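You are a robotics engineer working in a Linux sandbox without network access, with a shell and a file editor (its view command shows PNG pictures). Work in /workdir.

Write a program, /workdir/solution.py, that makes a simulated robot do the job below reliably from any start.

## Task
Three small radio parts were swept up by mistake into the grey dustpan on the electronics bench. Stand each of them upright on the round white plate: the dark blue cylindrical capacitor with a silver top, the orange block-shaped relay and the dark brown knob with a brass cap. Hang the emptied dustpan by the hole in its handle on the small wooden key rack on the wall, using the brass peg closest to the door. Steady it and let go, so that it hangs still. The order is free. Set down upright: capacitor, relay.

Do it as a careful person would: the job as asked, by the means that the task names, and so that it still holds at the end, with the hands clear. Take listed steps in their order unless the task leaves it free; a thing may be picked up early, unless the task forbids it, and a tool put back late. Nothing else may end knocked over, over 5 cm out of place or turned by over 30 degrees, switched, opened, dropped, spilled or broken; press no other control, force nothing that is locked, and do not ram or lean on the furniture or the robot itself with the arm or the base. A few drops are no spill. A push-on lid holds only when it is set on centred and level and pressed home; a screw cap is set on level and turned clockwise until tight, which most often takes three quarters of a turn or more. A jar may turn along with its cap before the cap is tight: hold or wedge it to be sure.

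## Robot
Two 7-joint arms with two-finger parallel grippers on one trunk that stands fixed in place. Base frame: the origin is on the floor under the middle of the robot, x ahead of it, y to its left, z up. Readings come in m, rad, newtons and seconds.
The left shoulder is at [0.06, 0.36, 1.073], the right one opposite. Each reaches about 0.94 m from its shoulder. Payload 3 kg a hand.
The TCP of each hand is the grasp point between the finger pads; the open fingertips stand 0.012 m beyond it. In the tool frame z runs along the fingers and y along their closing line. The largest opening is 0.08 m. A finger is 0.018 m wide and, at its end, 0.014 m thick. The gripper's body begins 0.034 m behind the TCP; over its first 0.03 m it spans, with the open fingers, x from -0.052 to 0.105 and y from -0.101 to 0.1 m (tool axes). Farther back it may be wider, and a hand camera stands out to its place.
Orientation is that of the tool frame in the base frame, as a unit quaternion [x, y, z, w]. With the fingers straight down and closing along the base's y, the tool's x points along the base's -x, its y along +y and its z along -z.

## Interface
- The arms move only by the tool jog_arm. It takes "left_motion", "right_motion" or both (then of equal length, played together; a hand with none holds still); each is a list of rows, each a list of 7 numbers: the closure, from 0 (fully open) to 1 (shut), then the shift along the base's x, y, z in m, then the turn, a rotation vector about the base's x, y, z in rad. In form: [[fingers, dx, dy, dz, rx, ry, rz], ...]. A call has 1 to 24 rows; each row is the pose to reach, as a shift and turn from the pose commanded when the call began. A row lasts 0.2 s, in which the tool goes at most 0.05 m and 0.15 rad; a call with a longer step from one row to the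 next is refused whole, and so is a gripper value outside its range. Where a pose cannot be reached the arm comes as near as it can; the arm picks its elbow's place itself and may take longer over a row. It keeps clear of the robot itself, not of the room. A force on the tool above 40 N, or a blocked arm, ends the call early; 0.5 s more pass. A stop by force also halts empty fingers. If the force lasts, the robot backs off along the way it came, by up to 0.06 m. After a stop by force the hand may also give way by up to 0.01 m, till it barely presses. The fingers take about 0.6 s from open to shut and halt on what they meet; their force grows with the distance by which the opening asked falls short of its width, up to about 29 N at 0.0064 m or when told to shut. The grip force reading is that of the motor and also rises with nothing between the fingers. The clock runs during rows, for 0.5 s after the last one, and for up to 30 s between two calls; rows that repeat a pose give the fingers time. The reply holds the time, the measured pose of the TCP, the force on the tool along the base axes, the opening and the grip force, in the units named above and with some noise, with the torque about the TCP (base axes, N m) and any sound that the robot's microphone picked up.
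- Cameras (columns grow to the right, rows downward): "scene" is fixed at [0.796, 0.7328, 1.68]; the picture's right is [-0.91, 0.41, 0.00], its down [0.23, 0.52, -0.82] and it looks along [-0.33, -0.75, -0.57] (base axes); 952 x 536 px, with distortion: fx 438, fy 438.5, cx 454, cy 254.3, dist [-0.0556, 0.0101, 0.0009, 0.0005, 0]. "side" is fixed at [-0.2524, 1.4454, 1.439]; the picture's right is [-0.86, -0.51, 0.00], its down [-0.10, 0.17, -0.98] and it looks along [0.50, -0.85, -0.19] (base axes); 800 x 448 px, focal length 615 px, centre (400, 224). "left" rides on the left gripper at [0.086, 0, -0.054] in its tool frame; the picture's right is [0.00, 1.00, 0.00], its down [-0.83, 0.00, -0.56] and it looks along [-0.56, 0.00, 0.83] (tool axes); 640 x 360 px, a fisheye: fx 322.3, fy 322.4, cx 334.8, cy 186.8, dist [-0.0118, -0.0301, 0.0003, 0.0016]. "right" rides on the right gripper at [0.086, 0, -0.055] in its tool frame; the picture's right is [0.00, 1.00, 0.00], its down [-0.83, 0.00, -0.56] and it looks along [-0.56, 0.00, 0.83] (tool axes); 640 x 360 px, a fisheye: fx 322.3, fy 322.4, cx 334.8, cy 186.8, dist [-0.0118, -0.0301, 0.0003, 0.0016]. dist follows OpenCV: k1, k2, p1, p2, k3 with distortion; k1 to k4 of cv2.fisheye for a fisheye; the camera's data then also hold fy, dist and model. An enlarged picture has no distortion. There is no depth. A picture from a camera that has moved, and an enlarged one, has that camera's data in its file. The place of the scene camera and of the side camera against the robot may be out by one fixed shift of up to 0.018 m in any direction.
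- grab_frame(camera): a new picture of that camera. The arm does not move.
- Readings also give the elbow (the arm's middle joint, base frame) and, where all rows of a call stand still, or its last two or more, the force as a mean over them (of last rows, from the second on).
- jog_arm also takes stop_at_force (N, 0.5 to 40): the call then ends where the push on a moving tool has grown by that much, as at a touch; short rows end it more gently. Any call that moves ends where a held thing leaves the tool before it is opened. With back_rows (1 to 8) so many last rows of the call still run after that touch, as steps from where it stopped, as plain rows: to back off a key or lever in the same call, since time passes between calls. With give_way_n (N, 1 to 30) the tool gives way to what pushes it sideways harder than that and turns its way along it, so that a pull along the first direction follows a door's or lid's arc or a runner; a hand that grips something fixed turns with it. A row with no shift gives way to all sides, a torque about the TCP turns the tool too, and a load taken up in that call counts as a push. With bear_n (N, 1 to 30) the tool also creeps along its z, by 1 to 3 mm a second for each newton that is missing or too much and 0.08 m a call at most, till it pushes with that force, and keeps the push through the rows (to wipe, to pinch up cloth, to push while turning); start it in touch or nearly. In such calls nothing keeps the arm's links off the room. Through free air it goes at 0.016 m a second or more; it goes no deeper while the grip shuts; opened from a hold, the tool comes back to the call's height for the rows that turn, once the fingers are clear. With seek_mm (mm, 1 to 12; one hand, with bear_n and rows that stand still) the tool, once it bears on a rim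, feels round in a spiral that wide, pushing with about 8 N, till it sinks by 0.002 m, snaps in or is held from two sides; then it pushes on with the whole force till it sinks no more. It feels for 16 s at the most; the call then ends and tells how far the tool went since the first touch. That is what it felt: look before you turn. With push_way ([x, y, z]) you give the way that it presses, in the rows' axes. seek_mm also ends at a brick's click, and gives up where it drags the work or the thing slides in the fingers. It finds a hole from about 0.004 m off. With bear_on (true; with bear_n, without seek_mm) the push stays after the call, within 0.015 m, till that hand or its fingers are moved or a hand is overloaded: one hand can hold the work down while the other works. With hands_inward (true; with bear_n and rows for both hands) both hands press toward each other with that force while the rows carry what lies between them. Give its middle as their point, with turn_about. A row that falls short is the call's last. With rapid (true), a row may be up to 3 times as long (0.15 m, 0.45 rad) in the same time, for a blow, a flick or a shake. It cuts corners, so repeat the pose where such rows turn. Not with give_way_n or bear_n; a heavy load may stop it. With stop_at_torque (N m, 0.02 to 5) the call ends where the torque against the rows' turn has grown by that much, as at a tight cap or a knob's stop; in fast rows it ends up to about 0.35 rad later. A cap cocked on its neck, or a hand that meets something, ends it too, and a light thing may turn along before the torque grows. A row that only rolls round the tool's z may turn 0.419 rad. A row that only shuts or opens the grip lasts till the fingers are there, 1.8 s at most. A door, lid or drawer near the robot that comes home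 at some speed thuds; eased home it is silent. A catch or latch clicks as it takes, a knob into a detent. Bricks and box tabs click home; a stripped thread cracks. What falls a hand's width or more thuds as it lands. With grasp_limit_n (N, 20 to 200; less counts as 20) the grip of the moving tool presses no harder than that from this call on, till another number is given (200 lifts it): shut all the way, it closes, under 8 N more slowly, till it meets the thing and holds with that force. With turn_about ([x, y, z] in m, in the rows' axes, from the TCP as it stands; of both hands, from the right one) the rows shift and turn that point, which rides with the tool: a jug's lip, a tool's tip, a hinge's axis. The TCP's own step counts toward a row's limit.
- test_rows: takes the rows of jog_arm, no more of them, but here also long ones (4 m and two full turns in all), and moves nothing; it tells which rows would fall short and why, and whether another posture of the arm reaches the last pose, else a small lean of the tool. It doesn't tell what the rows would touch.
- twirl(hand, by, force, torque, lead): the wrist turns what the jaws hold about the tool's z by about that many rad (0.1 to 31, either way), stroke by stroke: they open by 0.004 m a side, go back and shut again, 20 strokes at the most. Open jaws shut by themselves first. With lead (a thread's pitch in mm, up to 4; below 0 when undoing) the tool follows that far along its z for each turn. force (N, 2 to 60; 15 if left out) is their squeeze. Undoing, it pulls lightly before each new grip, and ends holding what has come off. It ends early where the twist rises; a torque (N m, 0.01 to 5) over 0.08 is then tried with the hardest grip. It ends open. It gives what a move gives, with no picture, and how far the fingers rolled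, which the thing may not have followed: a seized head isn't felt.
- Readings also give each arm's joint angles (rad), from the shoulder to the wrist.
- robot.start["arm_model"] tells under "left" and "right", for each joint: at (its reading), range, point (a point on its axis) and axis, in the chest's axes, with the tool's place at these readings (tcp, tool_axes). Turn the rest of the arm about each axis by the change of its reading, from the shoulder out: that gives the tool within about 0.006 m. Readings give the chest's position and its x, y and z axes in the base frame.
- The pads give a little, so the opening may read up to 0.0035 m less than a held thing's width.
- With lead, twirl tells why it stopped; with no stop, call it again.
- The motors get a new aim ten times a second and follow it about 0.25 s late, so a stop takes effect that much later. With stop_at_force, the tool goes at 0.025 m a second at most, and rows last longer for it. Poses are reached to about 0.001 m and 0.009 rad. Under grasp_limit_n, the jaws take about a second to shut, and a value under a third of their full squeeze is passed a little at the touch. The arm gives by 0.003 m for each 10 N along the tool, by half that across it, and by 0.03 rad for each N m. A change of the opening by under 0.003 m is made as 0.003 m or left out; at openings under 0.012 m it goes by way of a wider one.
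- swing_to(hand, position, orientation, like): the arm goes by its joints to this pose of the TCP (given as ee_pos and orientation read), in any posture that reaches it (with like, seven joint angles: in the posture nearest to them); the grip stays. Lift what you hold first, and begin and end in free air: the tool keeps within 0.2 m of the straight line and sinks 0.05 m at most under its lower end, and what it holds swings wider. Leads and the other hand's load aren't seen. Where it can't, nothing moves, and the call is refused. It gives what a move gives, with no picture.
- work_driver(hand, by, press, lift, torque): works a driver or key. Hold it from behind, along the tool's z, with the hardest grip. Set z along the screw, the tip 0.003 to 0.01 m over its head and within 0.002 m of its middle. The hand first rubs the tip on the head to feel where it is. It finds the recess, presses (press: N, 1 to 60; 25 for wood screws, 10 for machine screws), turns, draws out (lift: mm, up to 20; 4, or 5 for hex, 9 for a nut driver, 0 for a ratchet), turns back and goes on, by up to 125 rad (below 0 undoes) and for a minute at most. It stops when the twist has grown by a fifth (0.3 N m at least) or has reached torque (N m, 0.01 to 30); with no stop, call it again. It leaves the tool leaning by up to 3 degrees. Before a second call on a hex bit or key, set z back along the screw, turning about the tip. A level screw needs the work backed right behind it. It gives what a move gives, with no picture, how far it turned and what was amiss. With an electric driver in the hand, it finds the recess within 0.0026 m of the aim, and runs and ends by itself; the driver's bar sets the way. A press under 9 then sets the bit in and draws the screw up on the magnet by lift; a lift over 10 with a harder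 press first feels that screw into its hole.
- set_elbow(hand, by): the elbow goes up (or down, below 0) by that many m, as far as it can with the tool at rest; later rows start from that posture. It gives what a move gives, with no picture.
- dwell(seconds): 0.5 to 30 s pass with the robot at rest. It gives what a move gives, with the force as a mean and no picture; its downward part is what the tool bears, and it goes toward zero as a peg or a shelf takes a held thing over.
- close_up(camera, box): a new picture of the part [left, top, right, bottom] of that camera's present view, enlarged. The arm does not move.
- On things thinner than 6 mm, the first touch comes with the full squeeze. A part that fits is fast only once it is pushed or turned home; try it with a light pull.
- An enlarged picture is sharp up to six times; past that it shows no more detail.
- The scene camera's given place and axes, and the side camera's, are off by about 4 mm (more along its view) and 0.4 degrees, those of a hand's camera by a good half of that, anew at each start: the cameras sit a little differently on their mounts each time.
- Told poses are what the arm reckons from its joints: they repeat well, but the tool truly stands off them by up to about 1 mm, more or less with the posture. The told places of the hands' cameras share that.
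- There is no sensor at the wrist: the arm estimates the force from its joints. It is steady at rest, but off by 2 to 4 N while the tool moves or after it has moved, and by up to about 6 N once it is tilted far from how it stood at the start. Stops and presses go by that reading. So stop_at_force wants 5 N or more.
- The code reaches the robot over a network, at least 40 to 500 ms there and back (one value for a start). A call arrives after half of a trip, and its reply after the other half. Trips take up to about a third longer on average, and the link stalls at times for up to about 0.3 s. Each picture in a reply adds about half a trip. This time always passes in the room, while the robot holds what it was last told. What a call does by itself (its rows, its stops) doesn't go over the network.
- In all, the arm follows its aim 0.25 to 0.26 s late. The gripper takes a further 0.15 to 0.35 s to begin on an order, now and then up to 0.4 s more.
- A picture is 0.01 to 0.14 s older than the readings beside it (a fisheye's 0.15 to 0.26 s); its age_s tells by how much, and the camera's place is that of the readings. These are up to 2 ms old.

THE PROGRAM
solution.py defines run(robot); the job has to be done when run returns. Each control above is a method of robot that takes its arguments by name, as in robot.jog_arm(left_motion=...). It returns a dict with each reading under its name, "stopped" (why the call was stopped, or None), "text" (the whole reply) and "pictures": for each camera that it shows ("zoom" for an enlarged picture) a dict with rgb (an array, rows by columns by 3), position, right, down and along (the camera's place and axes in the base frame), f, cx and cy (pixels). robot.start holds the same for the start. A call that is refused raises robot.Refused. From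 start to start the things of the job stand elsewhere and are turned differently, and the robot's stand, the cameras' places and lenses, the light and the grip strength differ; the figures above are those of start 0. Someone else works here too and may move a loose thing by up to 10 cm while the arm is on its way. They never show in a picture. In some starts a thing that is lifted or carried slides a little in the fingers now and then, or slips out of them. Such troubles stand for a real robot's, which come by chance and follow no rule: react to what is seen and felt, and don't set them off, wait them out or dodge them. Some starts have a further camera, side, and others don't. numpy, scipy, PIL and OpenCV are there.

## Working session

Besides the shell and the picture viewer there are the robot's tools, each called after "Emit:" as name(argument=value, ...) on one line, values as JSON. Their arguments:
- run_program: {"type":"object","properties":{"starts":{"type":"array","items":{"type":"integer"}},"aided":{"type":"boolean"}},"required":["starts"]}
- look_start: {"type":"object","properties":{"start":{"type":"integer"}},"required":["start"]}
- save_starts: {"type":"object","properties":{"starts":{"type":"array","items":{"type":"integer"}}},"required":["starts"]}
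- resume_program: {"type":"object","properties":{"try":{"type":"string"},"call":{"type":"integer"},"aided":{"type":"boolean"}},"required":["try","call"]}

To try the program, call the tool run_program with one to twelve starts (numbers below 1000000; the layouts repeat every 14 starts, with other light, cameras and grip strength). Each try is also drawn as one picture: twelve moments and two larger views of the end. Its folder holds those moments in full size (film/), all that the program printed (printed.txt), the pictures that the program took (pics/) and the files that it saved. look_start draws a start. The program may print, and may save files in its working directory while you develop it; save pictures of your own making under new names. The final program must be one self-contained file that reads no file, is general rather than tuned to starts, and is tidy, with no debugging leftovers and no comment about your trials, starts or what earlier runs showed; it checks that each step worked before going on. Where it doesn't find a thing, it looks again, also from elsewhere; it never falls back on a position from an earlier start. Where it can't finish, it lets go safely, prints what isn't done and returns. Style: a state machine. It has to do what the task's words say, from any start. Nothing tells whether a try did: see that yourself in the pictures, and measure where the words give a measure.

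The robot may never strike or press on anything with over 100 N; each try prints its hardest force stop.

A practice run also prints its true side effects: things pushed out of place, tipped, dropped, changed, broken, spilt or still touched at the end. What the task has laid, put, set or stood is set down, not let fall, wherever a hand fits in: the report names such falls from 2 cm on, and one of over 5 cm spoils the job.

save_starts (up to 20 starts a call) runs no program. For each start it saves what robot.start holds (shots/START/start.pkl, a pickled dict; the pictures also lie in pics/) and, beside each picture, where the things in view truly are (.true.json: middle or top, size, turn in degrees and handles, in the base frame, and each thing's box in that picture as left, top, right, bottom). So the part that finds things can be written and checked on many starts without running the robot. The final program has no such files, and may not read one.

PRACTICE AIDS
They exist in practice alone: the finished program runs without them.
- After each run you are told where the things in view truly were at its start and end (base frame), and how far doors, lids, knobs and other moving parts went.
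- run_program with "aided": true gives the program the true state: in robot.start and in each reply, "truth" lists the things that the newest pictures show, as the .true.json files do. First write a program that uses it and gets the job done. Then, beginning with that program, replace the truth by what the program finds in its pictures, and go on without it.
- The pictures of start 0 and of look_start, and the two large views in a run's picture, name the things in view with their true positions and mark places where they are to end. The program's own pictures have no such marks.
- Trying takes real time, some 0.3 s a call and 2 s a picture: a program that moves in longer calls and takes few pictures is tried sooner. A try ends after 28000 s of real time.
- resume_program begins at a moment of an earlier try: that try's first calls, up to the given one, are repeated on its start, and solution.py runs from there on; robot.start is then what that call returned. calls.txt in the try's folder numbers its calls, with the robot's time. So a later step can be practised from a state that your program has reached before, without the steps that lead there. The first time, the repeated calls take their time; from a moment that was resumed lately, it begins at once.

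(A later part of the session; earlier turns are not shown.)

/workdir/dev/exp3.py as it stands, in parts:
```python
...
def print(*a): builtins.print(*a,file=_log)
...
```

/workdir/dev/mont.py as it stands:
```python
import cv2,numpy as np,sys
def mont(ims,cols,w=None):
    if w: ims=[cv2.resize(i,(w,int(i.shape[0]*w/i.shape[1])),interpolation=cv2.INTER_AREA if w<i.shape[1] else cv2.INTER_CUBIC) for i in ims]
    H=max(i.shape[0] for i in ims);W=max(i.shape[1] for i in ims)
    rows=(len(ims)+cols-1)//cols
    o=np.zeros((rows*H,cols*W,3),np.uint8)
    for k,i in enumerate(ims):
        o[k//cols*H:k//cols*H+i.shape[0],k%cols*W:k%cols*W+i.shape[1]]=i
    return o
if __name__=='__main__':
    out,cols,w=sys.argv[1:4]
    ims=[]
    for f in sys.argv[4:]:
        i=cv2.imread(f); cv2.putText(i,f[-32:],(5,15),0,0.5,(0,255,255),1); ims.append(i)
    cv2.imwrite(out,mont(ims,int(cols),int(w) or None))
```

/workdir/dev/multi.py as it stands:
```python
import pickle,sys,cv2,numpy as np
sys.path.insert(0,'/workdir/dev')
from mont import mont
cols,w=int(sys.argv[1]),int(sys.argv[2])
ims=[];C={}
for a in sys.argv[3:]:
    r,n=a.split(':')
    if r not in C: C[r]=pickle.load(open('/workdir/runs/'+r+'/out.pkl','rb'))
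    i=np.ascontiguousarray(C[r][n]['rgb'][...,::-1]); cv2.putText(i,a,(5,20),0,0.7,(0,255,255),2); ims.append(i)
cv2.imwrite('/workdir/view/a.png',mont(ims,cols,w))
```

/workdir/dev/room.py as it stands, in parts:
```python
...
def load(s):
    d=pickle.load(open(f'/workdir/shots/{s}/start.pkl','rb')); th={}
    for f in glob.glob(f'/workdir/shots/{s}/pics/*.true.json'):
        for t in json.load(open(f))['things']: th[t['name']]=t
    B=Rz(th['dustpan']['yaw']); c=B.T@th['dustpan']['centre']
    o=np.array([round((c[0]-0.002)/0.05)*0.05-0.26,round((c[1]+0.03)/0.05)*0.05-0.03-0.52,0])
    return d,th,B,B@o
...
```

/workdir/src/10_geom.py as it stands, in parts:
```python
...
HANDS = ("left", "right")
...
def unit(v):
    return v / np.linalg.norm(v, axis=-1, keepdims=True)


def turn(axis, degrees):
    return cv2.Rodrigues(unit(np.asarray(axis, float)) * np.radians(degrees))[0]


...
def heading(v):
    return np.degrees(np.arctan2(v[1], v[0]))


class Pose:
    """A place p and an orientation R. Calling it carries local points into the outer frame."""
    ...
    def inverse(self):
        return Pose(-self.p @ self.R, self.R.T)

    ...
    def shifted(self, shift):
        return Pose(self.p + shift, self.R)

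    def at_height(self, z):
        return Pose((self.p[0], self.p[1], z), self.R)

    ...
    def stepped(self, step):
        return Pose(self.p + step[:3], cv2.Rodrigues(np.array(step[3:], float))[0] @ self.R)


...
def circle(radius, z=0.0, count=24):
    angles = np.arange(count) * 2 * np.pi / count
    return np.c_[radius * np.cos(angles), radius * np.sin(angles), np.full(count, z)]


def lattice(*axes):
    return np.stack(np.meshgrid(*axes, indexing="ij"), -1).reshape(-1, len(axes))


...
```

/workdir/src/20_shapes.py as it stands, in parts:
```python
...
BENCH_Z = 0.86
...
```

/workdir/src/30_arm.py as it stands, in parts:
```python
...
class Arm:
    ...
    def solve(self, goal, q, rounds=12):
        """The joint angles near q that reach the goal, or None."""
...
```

View /workdir/view/a.png

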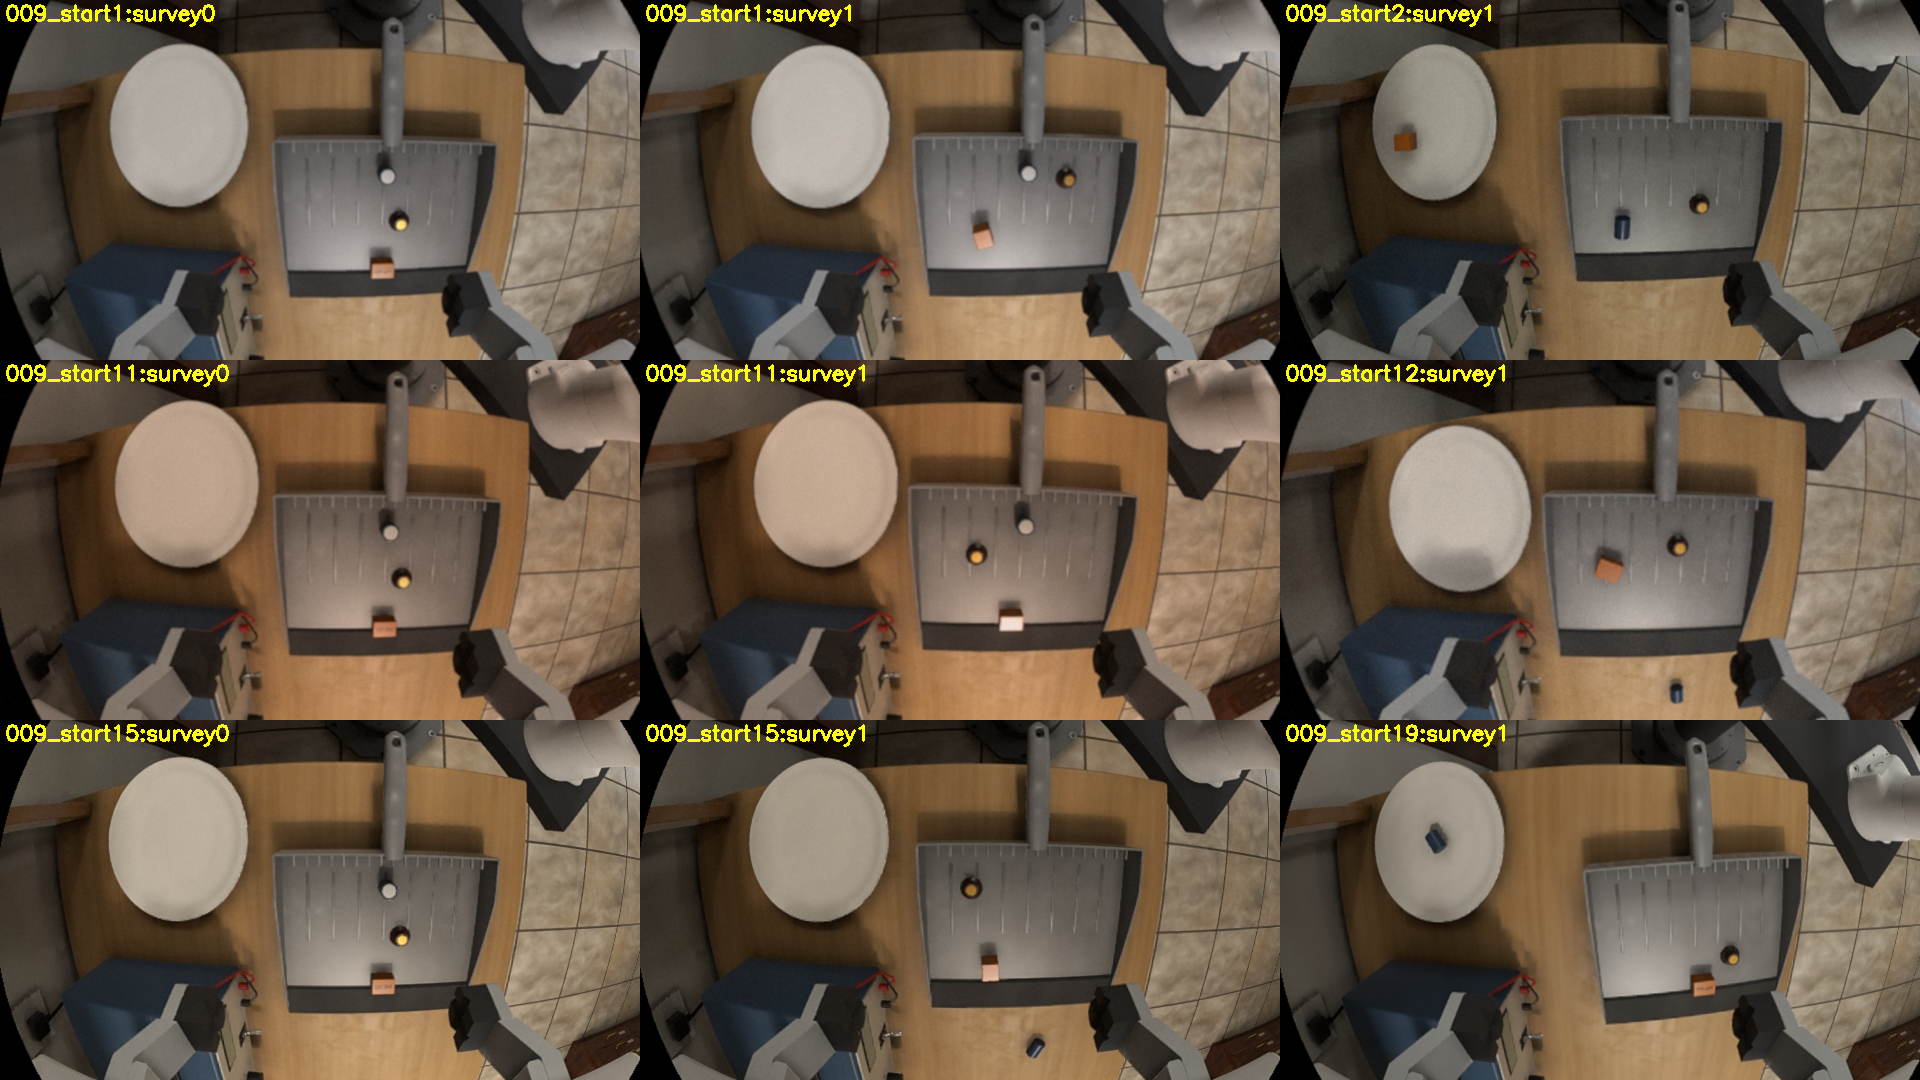

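```bash
cd /workdir; python dev/multi.py 6 320 '009_start1:relay|up|0' '009_start1:relay|up|-70' '009_start1:relay|up|-140' '009_start1:relay|ly|0' '009_start1:relay|ly|-70' '009_start1:relay|ly|-140' '009_start2:capacitor|up|0' '009_start2:capacitor|up|-70' '009_start2:capacitor|up|-140' '009_start2:capacitor|ly|0' '009_start2:capacitor|ly|-70' '009_start2:capacitor|ly|-140' '009_start12:spare knob|up|0' '009_start12:spare knob|up|-70' '009_start12:spare knob|up|-140' '009_start12:capacitor|ly|0' '009_start12:capacitor|ly|-70' '009_start12:capacitor|ly|-140' '009_start2:relay|ly|0' '009_start2:relay|ly|-50' '009_start2:relay|ly|-100' '009_start19:capacitor|ly|0' '009_start19:capacitor|ly|-50' '009_start19:capacitor|ly|-100'
```

```text
(no output)
```

View /workdir/view/a.png

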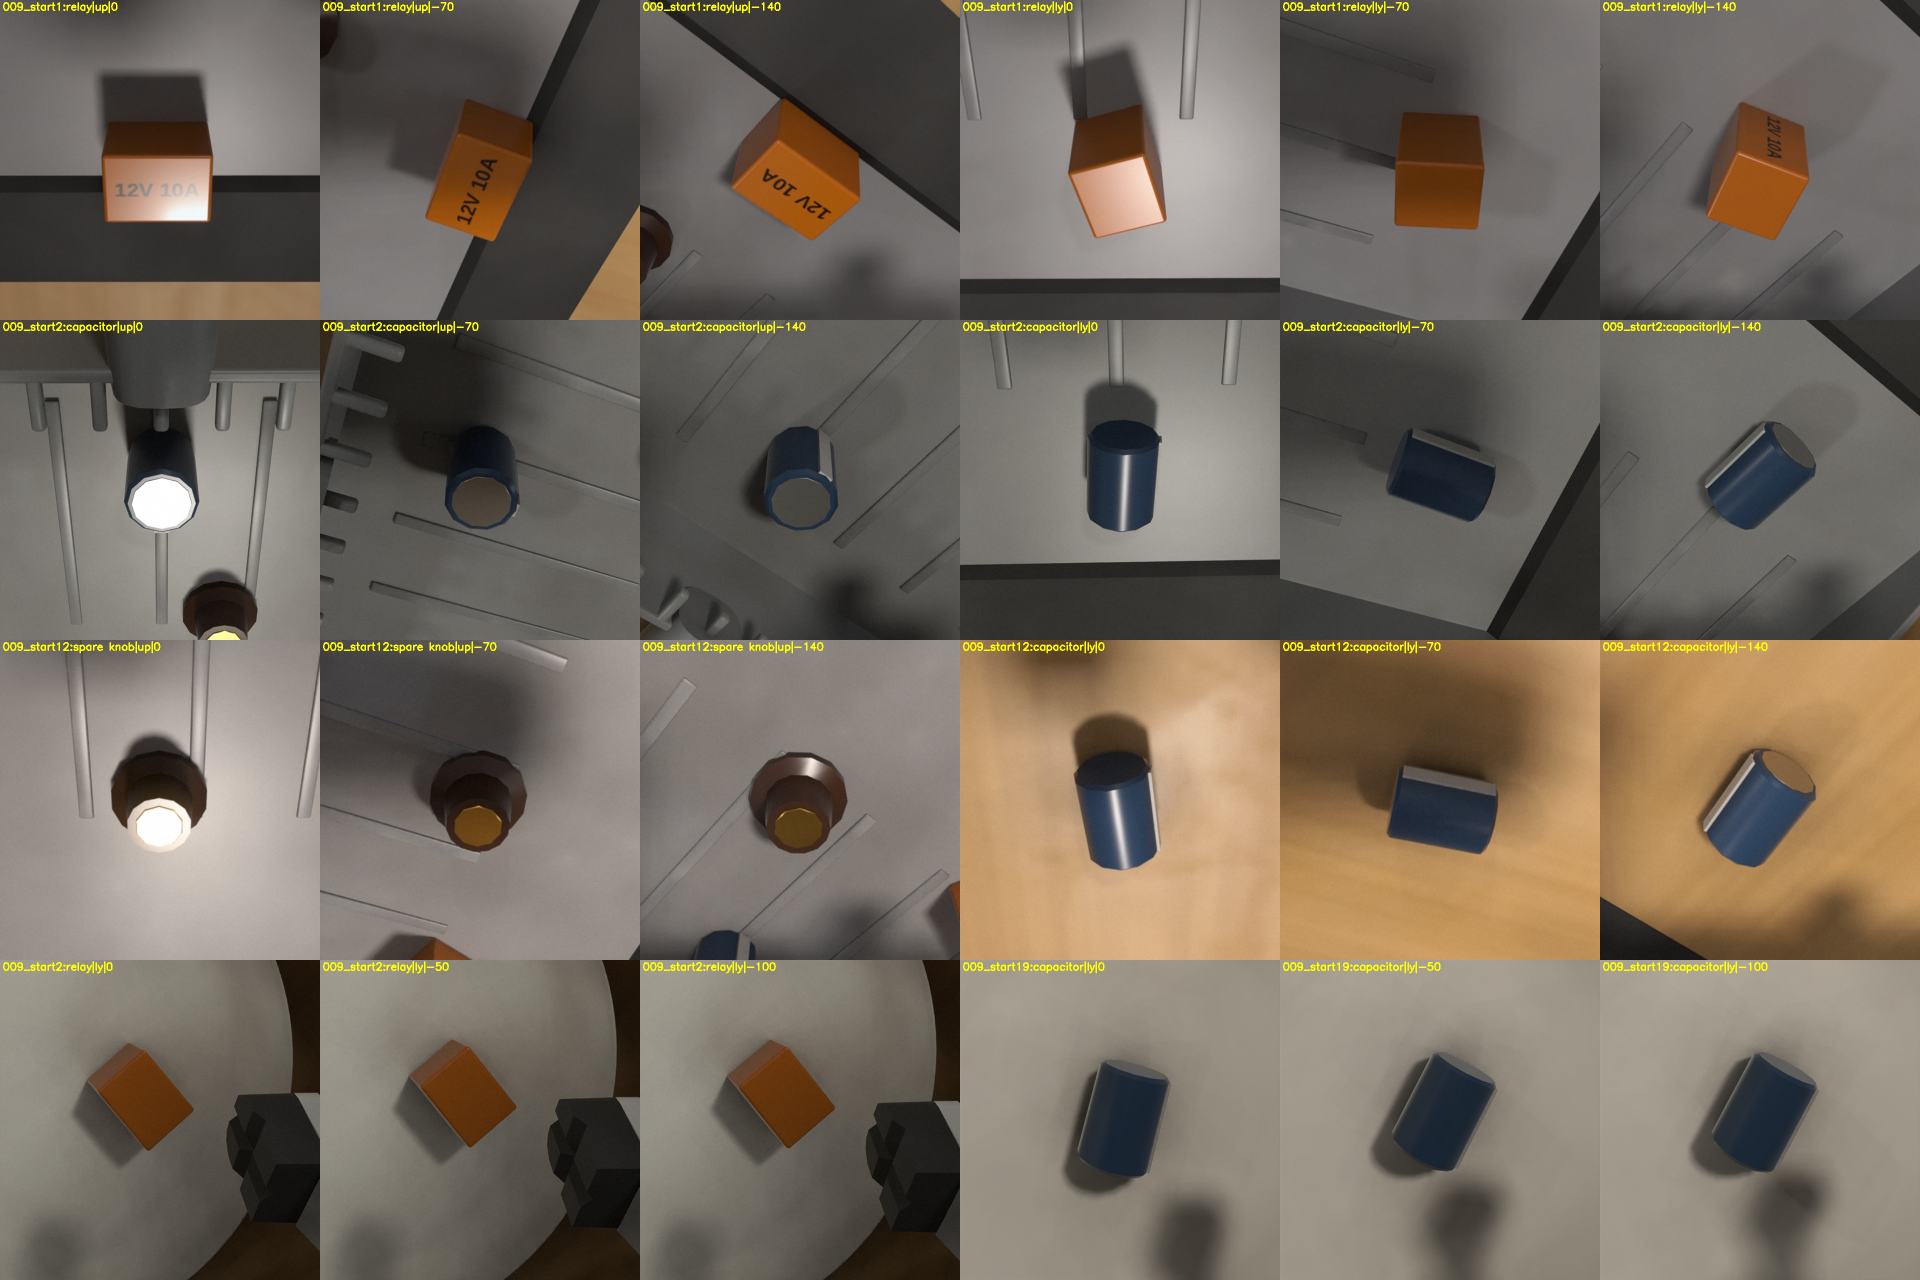

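```bash
cd /workdir; cat dev/mont.py; python - <<'E'
import pickle,cv2,numpy as np,sys
sys.path.insert(0,'dev')
from mont import mont
ims=[]
for s in (0,3,4,7,9,13):
    d=pickle.load(open(f'shots/{s}/start.pkl','rb'))
    for h in ('left','right'):
        ims.append(np.ascontiguousarray(d['pictures'][h]['rgb'][...,::-1]))
print({k:v for k,v in d['pictures']['left'].items() if k!='rgb'})
cv2.imwrite('view/a.png',mont(ims,4,480))
d=pickle.load(open('runs/009_start1/out.pkl','rb'))
print({k:v for k,v in d['relay|up|0'].items() if k not in('rgb','truth')})
print(d['relay|ly|0']['truth'])
E
```

```text
import cv2,numpy as np,sys
def mont(ims,cols,w=None):
    if w: ims=[cv2.resize(i,(w,int(i.shape[0]*w/i.shape[1])),interpolation=cv2.INTER_AREA if w<i.shape[1] else cv2.INTER_CUBIC) for i in ims]
    H=max(i.shape[0] for i in ims);W=max(i.shape[1] for i in ims)
    rows=(len(ims)+cols-1)//cols
    o=np.zeros((rows*H,cols*W,3),np.uint8)
    for k,i in enumerate(ims):
        o[k//cols*H:k//cols*H+i.shape[0],k%cols*W:k%cols*W+i.shape[1]]=i
    return o
if __name__=='__main__':
    out,cols,w=sys.argv[1:4]
    ims=[]
    for f in sys.argv[4:]:
        i=cv2.imread(f); cv2.putText(i,f[-32:],(5,15),0,0.5,(0,255,255),1); ims.append(i)
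    cv2.imwrite(out,mont(ims,int(cols),int(w) or None))
{'position': array([0.2044, 0.2916, 1.573 ]), 'right': array([-0.0017,  1.    , -0.0028]), 'down': array([0.8263, 0.003 , 0.5632]), 'along': array([ 0.5632, -0.0013, -0.8264]), 'f': 322.3, 'cx': 334.8, 'cy': 186.8, 'fy': 322.4, 'dist': array([-0.0118, -0.0301,  0.0003,  0.0016]), 'model': 'fisheye', 'age_s': 0.237}
{'position': array([0.503 , 0.3215, 1.0158]), 'right': array([-0.7056,  0.7086, -0.0031]), 'down': array([0.585 , 0.585 , 0.5617]), 'along': array([ 0.3998,  0.3945, -0.8273]), 'f': 1221.2, 'cx': 319.0, 'cy': 385.3, 'age_s': 0.249, 'tool': (array([0.5649, 0.3811, 0.9605]), array([[-7.06757824e-01, -7.07447500e-01,  3.37841215e-03],
       [-7.07455496e-01,  7.06751827e-01, -2.92862355e-03],
       [-3.15851550e-04, -4.45990385e-03, -9.99990005e-01]]))}
{'capacitor': {'name': 'capacitor', 'centre': [0.478, 0.294, 0.876], 'size': [0.019, 0.019, 0.025], 'yaw': 135.0, 'tilt': 0, 'foot_top_z': [0.863, 0.889]}, 'side plate': {'name': 'side plate', 'centre': [0.617, 0.074, 0.87], 'size': [0.2, 0.197, 0.02], 'yaw': -141.0, 'tilt': 0, 'foot_top_z': [0.86, 0.88]}, 'relay': {'name': 'relay', 'centre': [0.567, 0.313, 0.878], 'size': [0.028, 0.02, 0.022], 'yaw': -135.0, 'tilt': 90, 'foot_top_z': [0.864, 0.892]}, 'spare knob': {'name': 'spare knob', 'centre': [0.507, 0.351, 0.872], 'size': [0.026, 0.026, 0.016], 'yaw': 135.0, 'tilt': 0, 'foot_top_z': [0.864, 0.88]}, 'dustpan': {'name': 'dustpan', 'centre': [0.48, 0.296, 0.892], 'size': [0.343, 0.245, 0.064], 'yaw': 45.0, 'tilt': 0, 'foot_top_z': [0.86, 0.924], 'handles': [[0.396, 0.212, 0.909]]}, 'right key peg': {'name': 'right key peg', 'top': [0.639, -0.229, 1.333], 'size': [0.012, 0.044], 'yaw': -135.0}, 'test fan rotor': {'name': 'test fan rotor', 'centre': [0.791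, 0.27, 1.041], 'moves': 'turns', 'axis': [0.71, -0.71, 0.0], 'pivot': [0.792, 0.269, 1.041], 'now': -0.0, 'shut_open': [0.0, 360.0]}, 'supply switch': {'name': 'supply switch', 'centre': [0.728, 0.312, 0.893], 'handles': [[0.724, 0.315, 0.891]], 'moves': 'turns', 'axis': [0.71, 0.71, 0.0], 'pivot': [0.738, 0.302, 0.9], 'now': -0.0, 'shut_open': [0.0, 50.0]}, 'supply voltage dial': {'name': 'supply voltage dial', 'centre': [0.78, 0.358, 0.915], 'handles': [[0.779, 0.36, 0.915]], 'moves': 'turns', 'axis': [0.71, -0.71, 0.0], 'pivot': [0.787, 0.351, 0.915], 'now': 0.0, 'shut_open': [0.0, 120.0]}, 'bench power supply': {'name': 'bench power supply', 'centre': [0.814, 0.239, 0.974], 'size': [0.211, 0.246, 0.228], 'yaw': -135.0, 'tilt': 0, 'foot_top_z': [0.86, 1.088]}, 'oscilloscope switch': {'name': 'oscilloscope switch', 'centre': [0.861, 0.503, 0.898], 'handles': [[0.858, 0.507, 0.896]], 'moves': 'turns', 'axis': [0.71, 0.71, 0.0], 'pivot': [0.871, 0.494, 0.905], 'now': -0.0, 'shut_open': [0.0, 50.0]}, 'oscilloscope gain dial': {'name': 'oscilloscope gain dial', 'centre': [0.871, 0.508, 0.975], 'handles': [[0.87, 0.509, 0.975]], 'moves': 'turns', 'axis': [0.71, -0.71, 0.0], 'pivot': [0.878, 0.501, 0.975], 'now': 0.0, 'shut_open': [0.0, 120.0]}, 'solder reel': {'name': 'solder reel', 'centre': [0.725, 0.654, 0.873], 'size': [0.05, 0.101, 0.027], 'yaw': 135.0, 'tilt': 0, 'foot_top_z': [0.86, 0.887]}, 'oscilloscope source dial': {'name': 'oscilloscope source dial', 'centre': [0.921, 0.557, 0.975], 'handles': [[0.919, 0.559, 0.975]], 'moves': 'turns', 'axis': [0.71, -0.71, 0.0], 'pivot': [0.928, 0.55, 0.975], 'now': 0.0, 'shut_open': [0.0, 90.0]}, 'bench power supply cord': {'name': 'bench power supply cord', 'centre': [0.941, 0.092, 0.894], 'corners': [[0.946, 0.063, 0.893],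 [0.954, 0.067, 0.963], [0.908, 0.153, 0.88], [0.908, 0.153, 0.88]], 'top_z': 0.97}}
```

View /workdir/view/a.png

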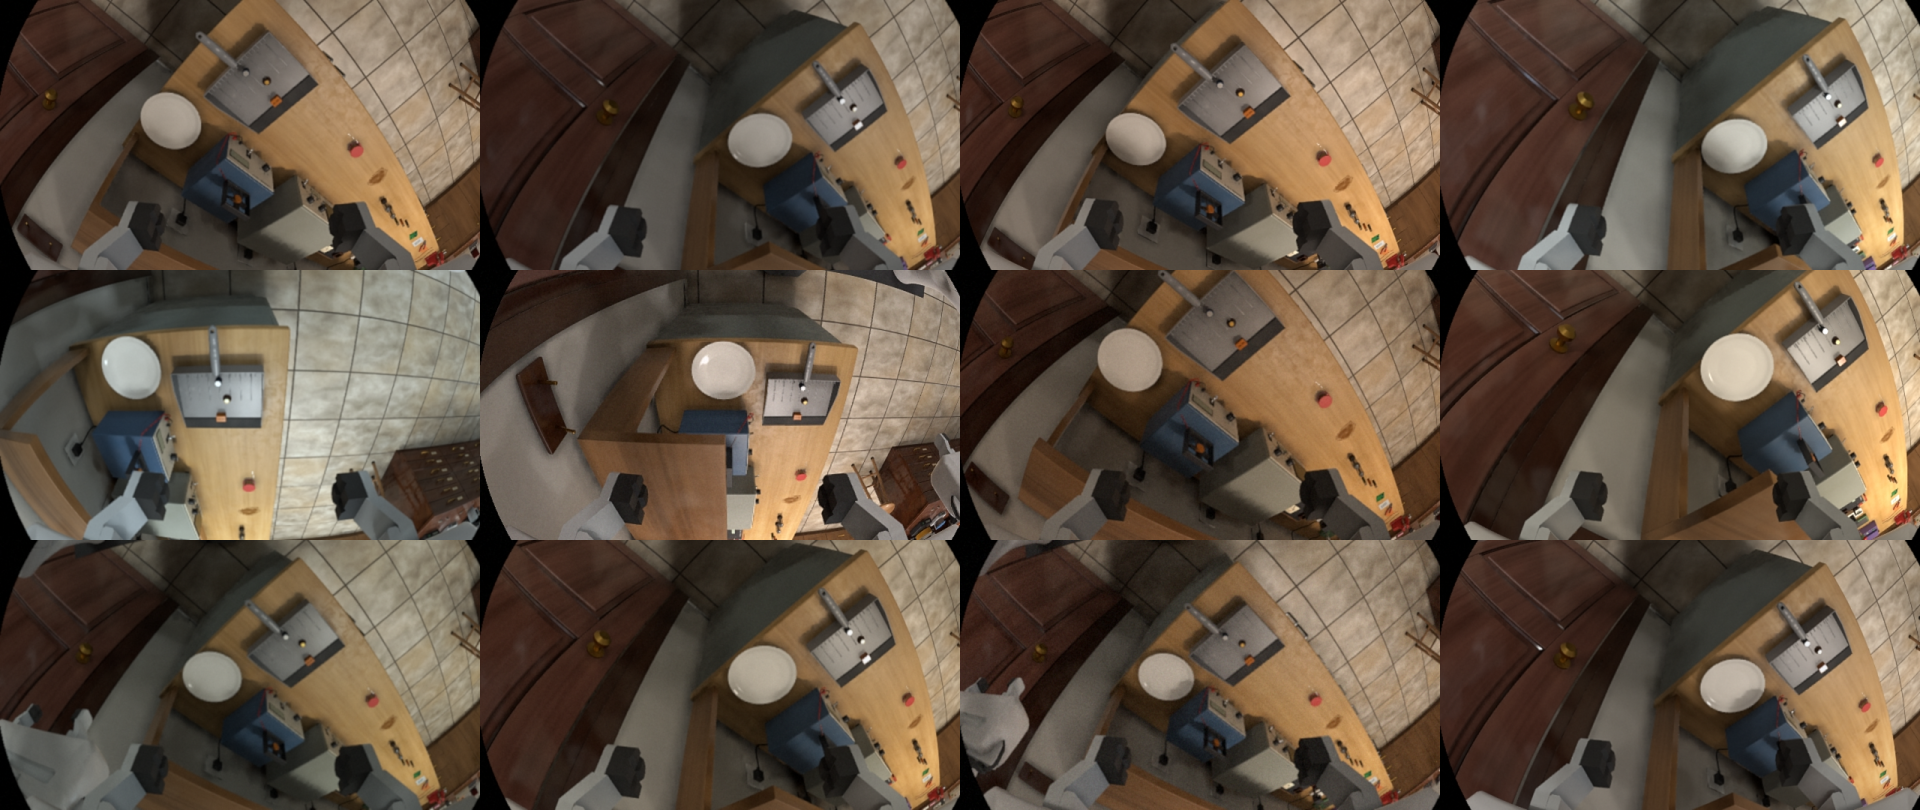

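```bash
cd /workdir; cp -r src src_old; cat > src/50_vision.py <<'E'


# ---------------------------------------------------------------- pictures

class View:
    """One picture of a hand camera, with its colours as logarithms."""

    def __init__(self, picture, white=np.zeros(3)):
        axes = np.array([picture["right"], picture["down"], picture["along"]]).T
        self.eye = Pose(picture["position"], Rotation.from_matrix(axes).as_matrix())
        self.focal = np.array([picture["f"], picture.get("fy", picture["f"])])
        self.centre = np.array([picture["cx"], picture["cy"]])
        self.lens = picture["dist"] if picture.get("model") == "fisheye" else None
        rgb = np.asarray(picture["rgb"], np.float32)
        rgb = cv2.GaussianBlur(rgb, None, 1.3 if self.lens is None else 0.7)
        self.tone = (np.log(rgb + 4) - white).astype(np.float32)

    @property
    def light(self):
        return self.tone.mean(axis=2)

    @property
    def red(self):
        return self.tone[..., 0] - self.tone[..., 1]

    @property
    def yellow(self):
        return self.tone[..., 1] - self.tone[..., 2]

    def pixels(self, points):
        local = self.eye.local(points)
        off_axis = np.linalg.norm(local[..., :2], axis=-1, keepdims=True) + 1e-9
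        angle = np.minimum(np.arctan2(off_axis, local[..., 2:]), 1.4)
        if self.lens is None:
            radius = np.tan(angle)
        else:
            radius = np.where(angle < 1.1, angle * np.polyval([*self.lens[::-1], 1], angle ** 2), 5)
        return local[..., :2] * radius / off_axis * self.focal + self.centre

    def read(self, image, points):
        """The image's values at a grid of points in the room; NaN where they aren't in view."""
        where = self.pixels(points).astype(np.float32)
        return cv2.remap(image, where, None, cv2.INTER_LINEAR, borderValue=[np.nan] * 4)


def ramp(values, zero, one):
    return np.clip((values - zero) / (one - zero), 0, 1)


def share(mask):
    return mask / mask.sum()


def within(x, y, x0, x1, y0, y1, grow=0.0):
    return (x > x0 - grow) & (x < x1 + grow) & (y > y0 - grow) & (y < y1 + grow)


def plane_grid(half, cell):
    ticks = np.arange(-round(half / cell), round(half / cell) + 1) * cell
    return lattice(ticks, ticks, [0.0]).reshape(len(ticks), len(ticks), 3)


def search(evidence, frame, cell, stencil, radius, yaws=(0,)):
    """Slide a stencil over evidence that was read on a plane_grid of the frame.

    Returns the best pose and its score."""
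    evidence = np.atleast_3d(np.nan_to_num(evidence)).astype(np.float32)
    best = (frame, -np.inf)
    for yaw in yaws:
        x, y, _ = np.moveaxis(plane_grid(radius, cell) @ turn(Z, yaw), 2, 0)
        scores = sum(cv2.filter2D(evidence[..., i], -1, weights, borderType=cv2.BORDER_CONSTANT)
                     for i, weights in enumerate(stencil(x, y)))
        if scores.max() > best[1]:
            place = (np.array(np.unravel_index(scores.argmax(), scores.shape)) - len(scores) // 2) * cell
            best = (frame * Pose((*place, 0), turn(Z, yaw)), scores.max())
    return best


def along(corners, spacing):
    """Evenly spaced points on a polyline, and its direction at each."""
    sides = np.diff(corners, axis=0)
    ends = np.r_[0, np.cumsum(np.linalg.norm(sides, axis=1))]
    at = np.arange(spacing / 2, ends[-1], spacing)
    side = np.searchsorted(ends, at) - 1
    ways = unit(sides[side])
    return np.asarray(corners)[side] + ways * (at - ends[side])[:, None], ways


def silhouette(solids, spacing):
    """The outline of some convex solids, as a function of the eye's place in their frame."""
    middle = np.vstack(solids).mean(axis=0)

    def outline(eye):
        ahead = unit(middle - eye)
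        right = unit(np.cross(ahead, np.eye(3)[np.abs(ahead).argmin()]))
        screen = np.c_[right, np.cross(right, ahead)]

        def flat(points):
            return (points - eye) @ screen / ((points - eye) @ ahead)[:, None]

        hulls, pieces = [ConvexHull(flat(solid)) for solid in solids], []
        for solid, hull in zip(solids, hulls):
            points, ways = along(solid[np.r_[hull.vertices, hull.vertices[0]]], spacing)
            free = np.ones(len(points), bool)
            for other in hulls:
                if other is not hull:
                    free &= (flat(points) @ other.equations[:, :2].T + other.equations[:, 2]).max(axis=1) > 0
            pieces.append(np.c_[points, ways][free])
        return np.hsplit(np.vstack(pieces), 2)

    return outline


def edge_profiles(view, image, outline, pose, reach, samples=25):
    """The image's fall across the outline, from inside to outside, within reach (m) of it."""
    points, ways = outline(pose.local(view.eye.p))
    points = pose(points)
    normals = unit(np.cross(ways @ pose.R.T, view.eye.p - points))
    offsets = np.linspace(-reach, reach, samples)
    pixel = np.linalg.norm(view.eye.p - points, axis=1, keepdims=True) / view.focal[0]
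    span = np.maximum(reach / 8, (2.5 if view.lens is None else 1.3) * pixel)
    inner, outer = (view.read(image, points[:, None] + normals[:, None] * (offsets + side)[..., None])
                    for side in (-span, span))
    fall = np.nan_to_num(inner - outer)
    return points, normals, offsets, np.linalg.norm(fall, axis=2) if fall.ndim == 3 else fall


def fit(view, image, outline, pose, moves, reaches, contrast):
    """Draw an outline onto the image's edges.

    moves holds the steps (shift, rotation vector) by which the pose may change. Returns the
    pose and the share of the outline that lies on an edge of the given contrast."""
    for reach in reaches:
        points, normals, offsets, fall = edge_profiles(view, image, outline, pose, reach)
        peak = (fall * (1 - 0.5 * (offsets / reach) ** 2)).argmax(axis=1)
        strength = ramp(fall[np.arange(len(peak)), peak], contrast / 3, contrast)
        slopes = np.c_[normals, np.cross(points - pose.p, normals)] @ moves.T
        amounts = np.zeros(len(moves))
        for scale in (1, 0.5, 0.3, 0.2, 0.2):
            misses = offsets[peak] - slopes @ amounts
            weighted = slopes.T * strength / (1 + (misses / (scale * reach)) ** 2) ** 2
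            amounts = np.linalg.solve(weighted @ slopes + 0.002 * slopes.T @ slopes + 1e-9 * np.eye(len(moves)),
                                      weighted @ offsets[peak])
        pose = pose.stepped(amounts @ moves)
    return pose, np.mean(strength * ramp(np.abs(misses), 0.6 * reach, 0.15 * reach))


SLIDE, SLIDE_AND_TURN = np.eye(6)[:2], np.eye(6)[[0, 1, 5]]
E
sed -i 's/^from scipy.ndimage.*$/from scipy.spatial import ConvexHull/; /^from scipy.optimize/d' src/10_geom.py
cat > dev/data.py <<'E'
import pickle,glob,json,sys,time,os
sys.path.insert(0,'/workdir/dev')
from mont import mont
for f in sorted(glob.glob('/workdir/src/*.py')): exec(compile(open(f).read(),f,'exec'))
np.set_printoptions(precision=3,suppress=True,linewidth=200)
def true_bench(T):
    yaw=T['right key peg']['yaw']+180; B=turn(Z,round(yaw/45)*45)
    return Pose(np.array(T['right key peg']['top'])*[1,1,0]+B@[0.12,0.674,0],B)
def true_pan(T):
    B=turn(Z,T['dustpan']['yaw']); return Pose(np.array(T['dustpan']['centre']),B).shifted(-0.043*B[:,0]).at_height(BENCH_Z)
def shot(s):
    d=pickle.load(open(f'/workdir/shots/{s}/start.pkl','rb')); th={}
    for f in glob.glob(f'/workdir/shots/{s}/pics/*.true.json'):
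        for t in json.load(open(f))['things']: th[t['name']]=t
    return d,th
def run_data(r): return pickle.load(open(f'/workdir/runs/{r}/out.pkl','rb'))
def err(a,b): 
    e=b.inverse()*a; return np.round([e.p[0]*1e3,e.p[1]*1e3,heading(e.R[:,0])],1)
def bgr(p): return np.ascontiguousarray(p['rgb'][...,::-1])
def dots(im,v,P,col=(0,255,0),r=1):
    for q in v.pixels(P): cv2.circle(im,(int(q[0]*8),int(q[1]*8)),int(r*8),col,-1,cv2.LINE_AA,3)
def draw(im,v,outline,pose,col=(0,255,0),r=1): dots(im,v,pose(outline(pose.local(v.eye.p))[0]),col,r)
def label(im,t): cv2.putText(im,t,(5,22),0,0.7,(0,255,255),2); return im
def show(ims,cols,w=None): cv2.imwrite('/workdir/view/a.png',mont(ims,cols,w))
R6=['005_start0']+[f'006_start{s}' for s in (1,2,3,4,5,6,7,8,9,10,12,13)]
R9=[f'009_start{s}' for s in (1,2,11,12,15,19)]
E
cat > dev/t1.py <<'E'
from data import *
def med(v,P):
    t=v.read(v.tone,np.array(P)[None])[0]; t=np.nanmedian(t,axis=0); return np.array([t.mean(),t[0]-t[1],t[1]-t[2]])
np.set_printoptions(precision=2)
for s in range(20):
    d,T=shot(s)
    if 'right key peg' not in T: print(s,'nopeg'); continue
    b=true_bench(T); pan=true_pan(T)
    for h in HANDS[:1+(s<5)]:
        v=View(d['pictures'][h])
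        pl=med(v,circle(0.04)+T['side plate']['centre'])
        print(s,h[0],'plate',pl,'pan',med(v,pan(circle(0.05)+(0.1,0,0)))-pl,'lip',med(v,pan(lattice([0.195],np.linspace(-.1,.1,9),[0])))-pl,'wood',med(v,b(lattice(np.linspace(0.02,.5,9),[-0.02],[0.86])))-pl,med(v,b(lattice([0.015],np.linspace(-0.02,-.4,9),[0.86])))-pl,'floor',med(v,b(lattice(np.linspace(0.02,.5,9),[0.03],[0.86])))-pl)
E
python dev/t1.py
```

```text
0 l plate [5.06 0.07 0.09] pan [-0.38 -0.01 -0.04] lip [-1.09 -0.01 -0.02] wood [-0.19  0.15  0.2 ] [-0.49  0.2   0.35] floor [0.   0.04 0.04]
0 r plate [5.   0.04 0.07] pan [-0.03 -0.01 -0.04] lip [-1.    0.01 -0.02] wood [-0.25  0.18  0.25] [-0.35  0.19  0.27] floor [0.02 0.05 0.07]
1 l plate [5.14 0.04 0.05] pan [-0.39  0.   -0.03] lip [-1.12  0.01 -0.03] wood [-0.16  0.14  0.21] [-0.55  0.23  0.34] floor [-0.11  0.04  0.05]
1 r plate [5.14 0.06 0.07] pan [-0.18 -0.01 -0.03] lip [-1.13 -0.01 -0.02] wood [-0.42  0.19  0.28] [-0.47  0.19  0.31] floor [-0.12  0.08  0.13]
2 l plate [4.91 0.03 0.09] pan [-0.26 -0.01 -0.04] lip [-1.02  0.01 -0.04] wood [-0.09  0.14  0.22] [-0.44  0.25  0.32] floor [0.09 0.03 0.04]
2 r plate [5.04 0.05 0.06] pan [-0.05 -0.01 -0.03] lip [-1.    0.03 -0.04] wood [-0.25  0.17  0.25] [-0.36  0.17  0.27] floor [-0.02  0.05  0.07]
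3 l plate [5.06 0.09 0.1 ] pan [-0.26 -0.01 -0.04] lip [-0.99 -0.   -0.02] wood [-0.07  0.13  0.19] [-0.43  0.23  0.3 ] floor [0.1  0.03 0.04]
3 r plate [5.25 0.01 0.06] pan [-0.09 -0.01 -0.03] lip [-0.95 -0.01 -0.02] wood [-0.24  0.17  0.28] [-0.33  0.18  0.26] floor [0.02 0.04 0.09]
4 l plate [ 5.26 -0.04  0.02] pan [-0.25 -0.01 -0.03] lip [-1.01 -0.01 -0.02] wood [-0.13  0.16  0.23] [-0.47  0.21  0.22] floor [0.02 0.05 0.07]
4 r plate [5.26 0.07 0.07] pan [-0.24 -0.01 -0.03] lip [-1.03  0.01 -0.02] wood [-0.34  0.19  0.33] [-0.45  0.18  0.26] floor [-0.29  0.06  0.08]
5 l plate [4.99 0.14 0.14] pan [-0.25  0.   -0.05] lip [-1.    0.02 -0.02] wood [-0.08  0.13  0.18] [-0.38  0.16  0.35] floor [0.09 0.04 0.04]
6 l plate [5.09 0.09 0.12] pan [-0.31 -0.01 -0.04] lip [-1.06  0.01 -0.  ] wood [-0.14  0.12  0.25] [-0.41  0.23  0.22] floor [-0.16  0.04  0.05]
7 l plate [5.03 0.11 0.13] pan [-0.46 -0.01 -0.03] lip [-1.14  0.02 -0.01] wood [-0.2   0.14  0.21] [-0.59  0.24  0.38] floor [-0.5   0.08  0.1 ]
8 l plate [5.01 0.02 0.08] pan [-0.35 -0.   -0.03] lip [-1.06 -0.01 -0.03] wood [-0.15  0.14  0.2 ] [-0.49  0.22  0.36] floor [-0.04  0.05  0.04]
9 l plate [ 5.02 -0.    0.08] pan [-0.32 -0.   -0.02] lip [-1.11 -0.02 -0.01] wood [-0.17  0.13  0.23] [-0.51  0.24  0.29] floor [-0.03  0.05  0.06]
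10 l plate [4.97 0.07 0.08] pan [-0.3   0.   -0.04] lip [-1.09  0.01 -0.02] wood [-0.14  0.14  0.19] [-0.51  0.22  0.34] floor [-0.01  0.04  0.04]
11 l plate [5.01 0.15 0.14] pan [-0.48  0.02 -0.04] lip [-1.13  0.01 -0.  ] wood [-0.15  0.14  0.2 ] [-0.58  0.24  0.37] floor [-0.03  0.05  0.05]
12 l plate [5.27 0.05 0.07] pan [-0.55 -0.01 -0.03] lip [-1.14 -0.02 -0.02] wood [-0.18  0.14  0.17] [-0.59  0.24  0.31] floor [-0.06  0.05  0.04]
13 l plate [5.09 0.08 0.1 ] pan [-0.39  0.   -0.03] lip [-1.13 -0.01  0.01] wood [-0.21  0.13  0.22] [-0.61  0.25  0.37] floor [-0.08  0.03  0.05]
14 l plate [5.14 0.   0.06] pan [-0.43  0.   -0.04] lip [-1.1  -0.   -0.02] wood [-0.13  0.14  0.16] [-0.54  0.24  0.35] floor [0.01 0.05 0.05]
15 l plate [5.17 0.07 0.11] pan [-0.48  0.02 -0.03] lip [-1.14  0.01 -0.02] wood [-0.18  0.15  0.21] [-0.57  0.24  0.36] floor [-0.04  0.03  0.05]
16 l plate [5.02 0.09 0.1 ] pan [-0.36 -0.01 -0.03] lip [-1.1   0.   -0.03] wood [-0.18  0.14  0.19] [-0.51  0.23  0.34] floor [-0.02  0.04  0.04]
17 l plate [4.89 0.06 0.12] pan [-0.22 -0.01 -0.04] lip [-0.92 -0.   -0.02] wood [-0.03  0.15  0.2 ] [-0.46  0.24  0.33] floor [0.15 0.04 0.03]
18 l plate [5.08 0.12 0.13] pan [-0.24 -0.   -0.03] lip [-1.09  0.01 -0.02] wood [-0.17  0.17  0.25] [-0.45  0.21  0.29] floor [-0.    0.04  0.04]
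19 l plate [4.99 0.05 0.09] pan [-0.28 -0.01 -0.03] lip [-0.98  0.   -0.02] wood [-0.01  0.14  0.19] [-0.48  0.21  0.31] floor [0.06 0.03 0.04]
```

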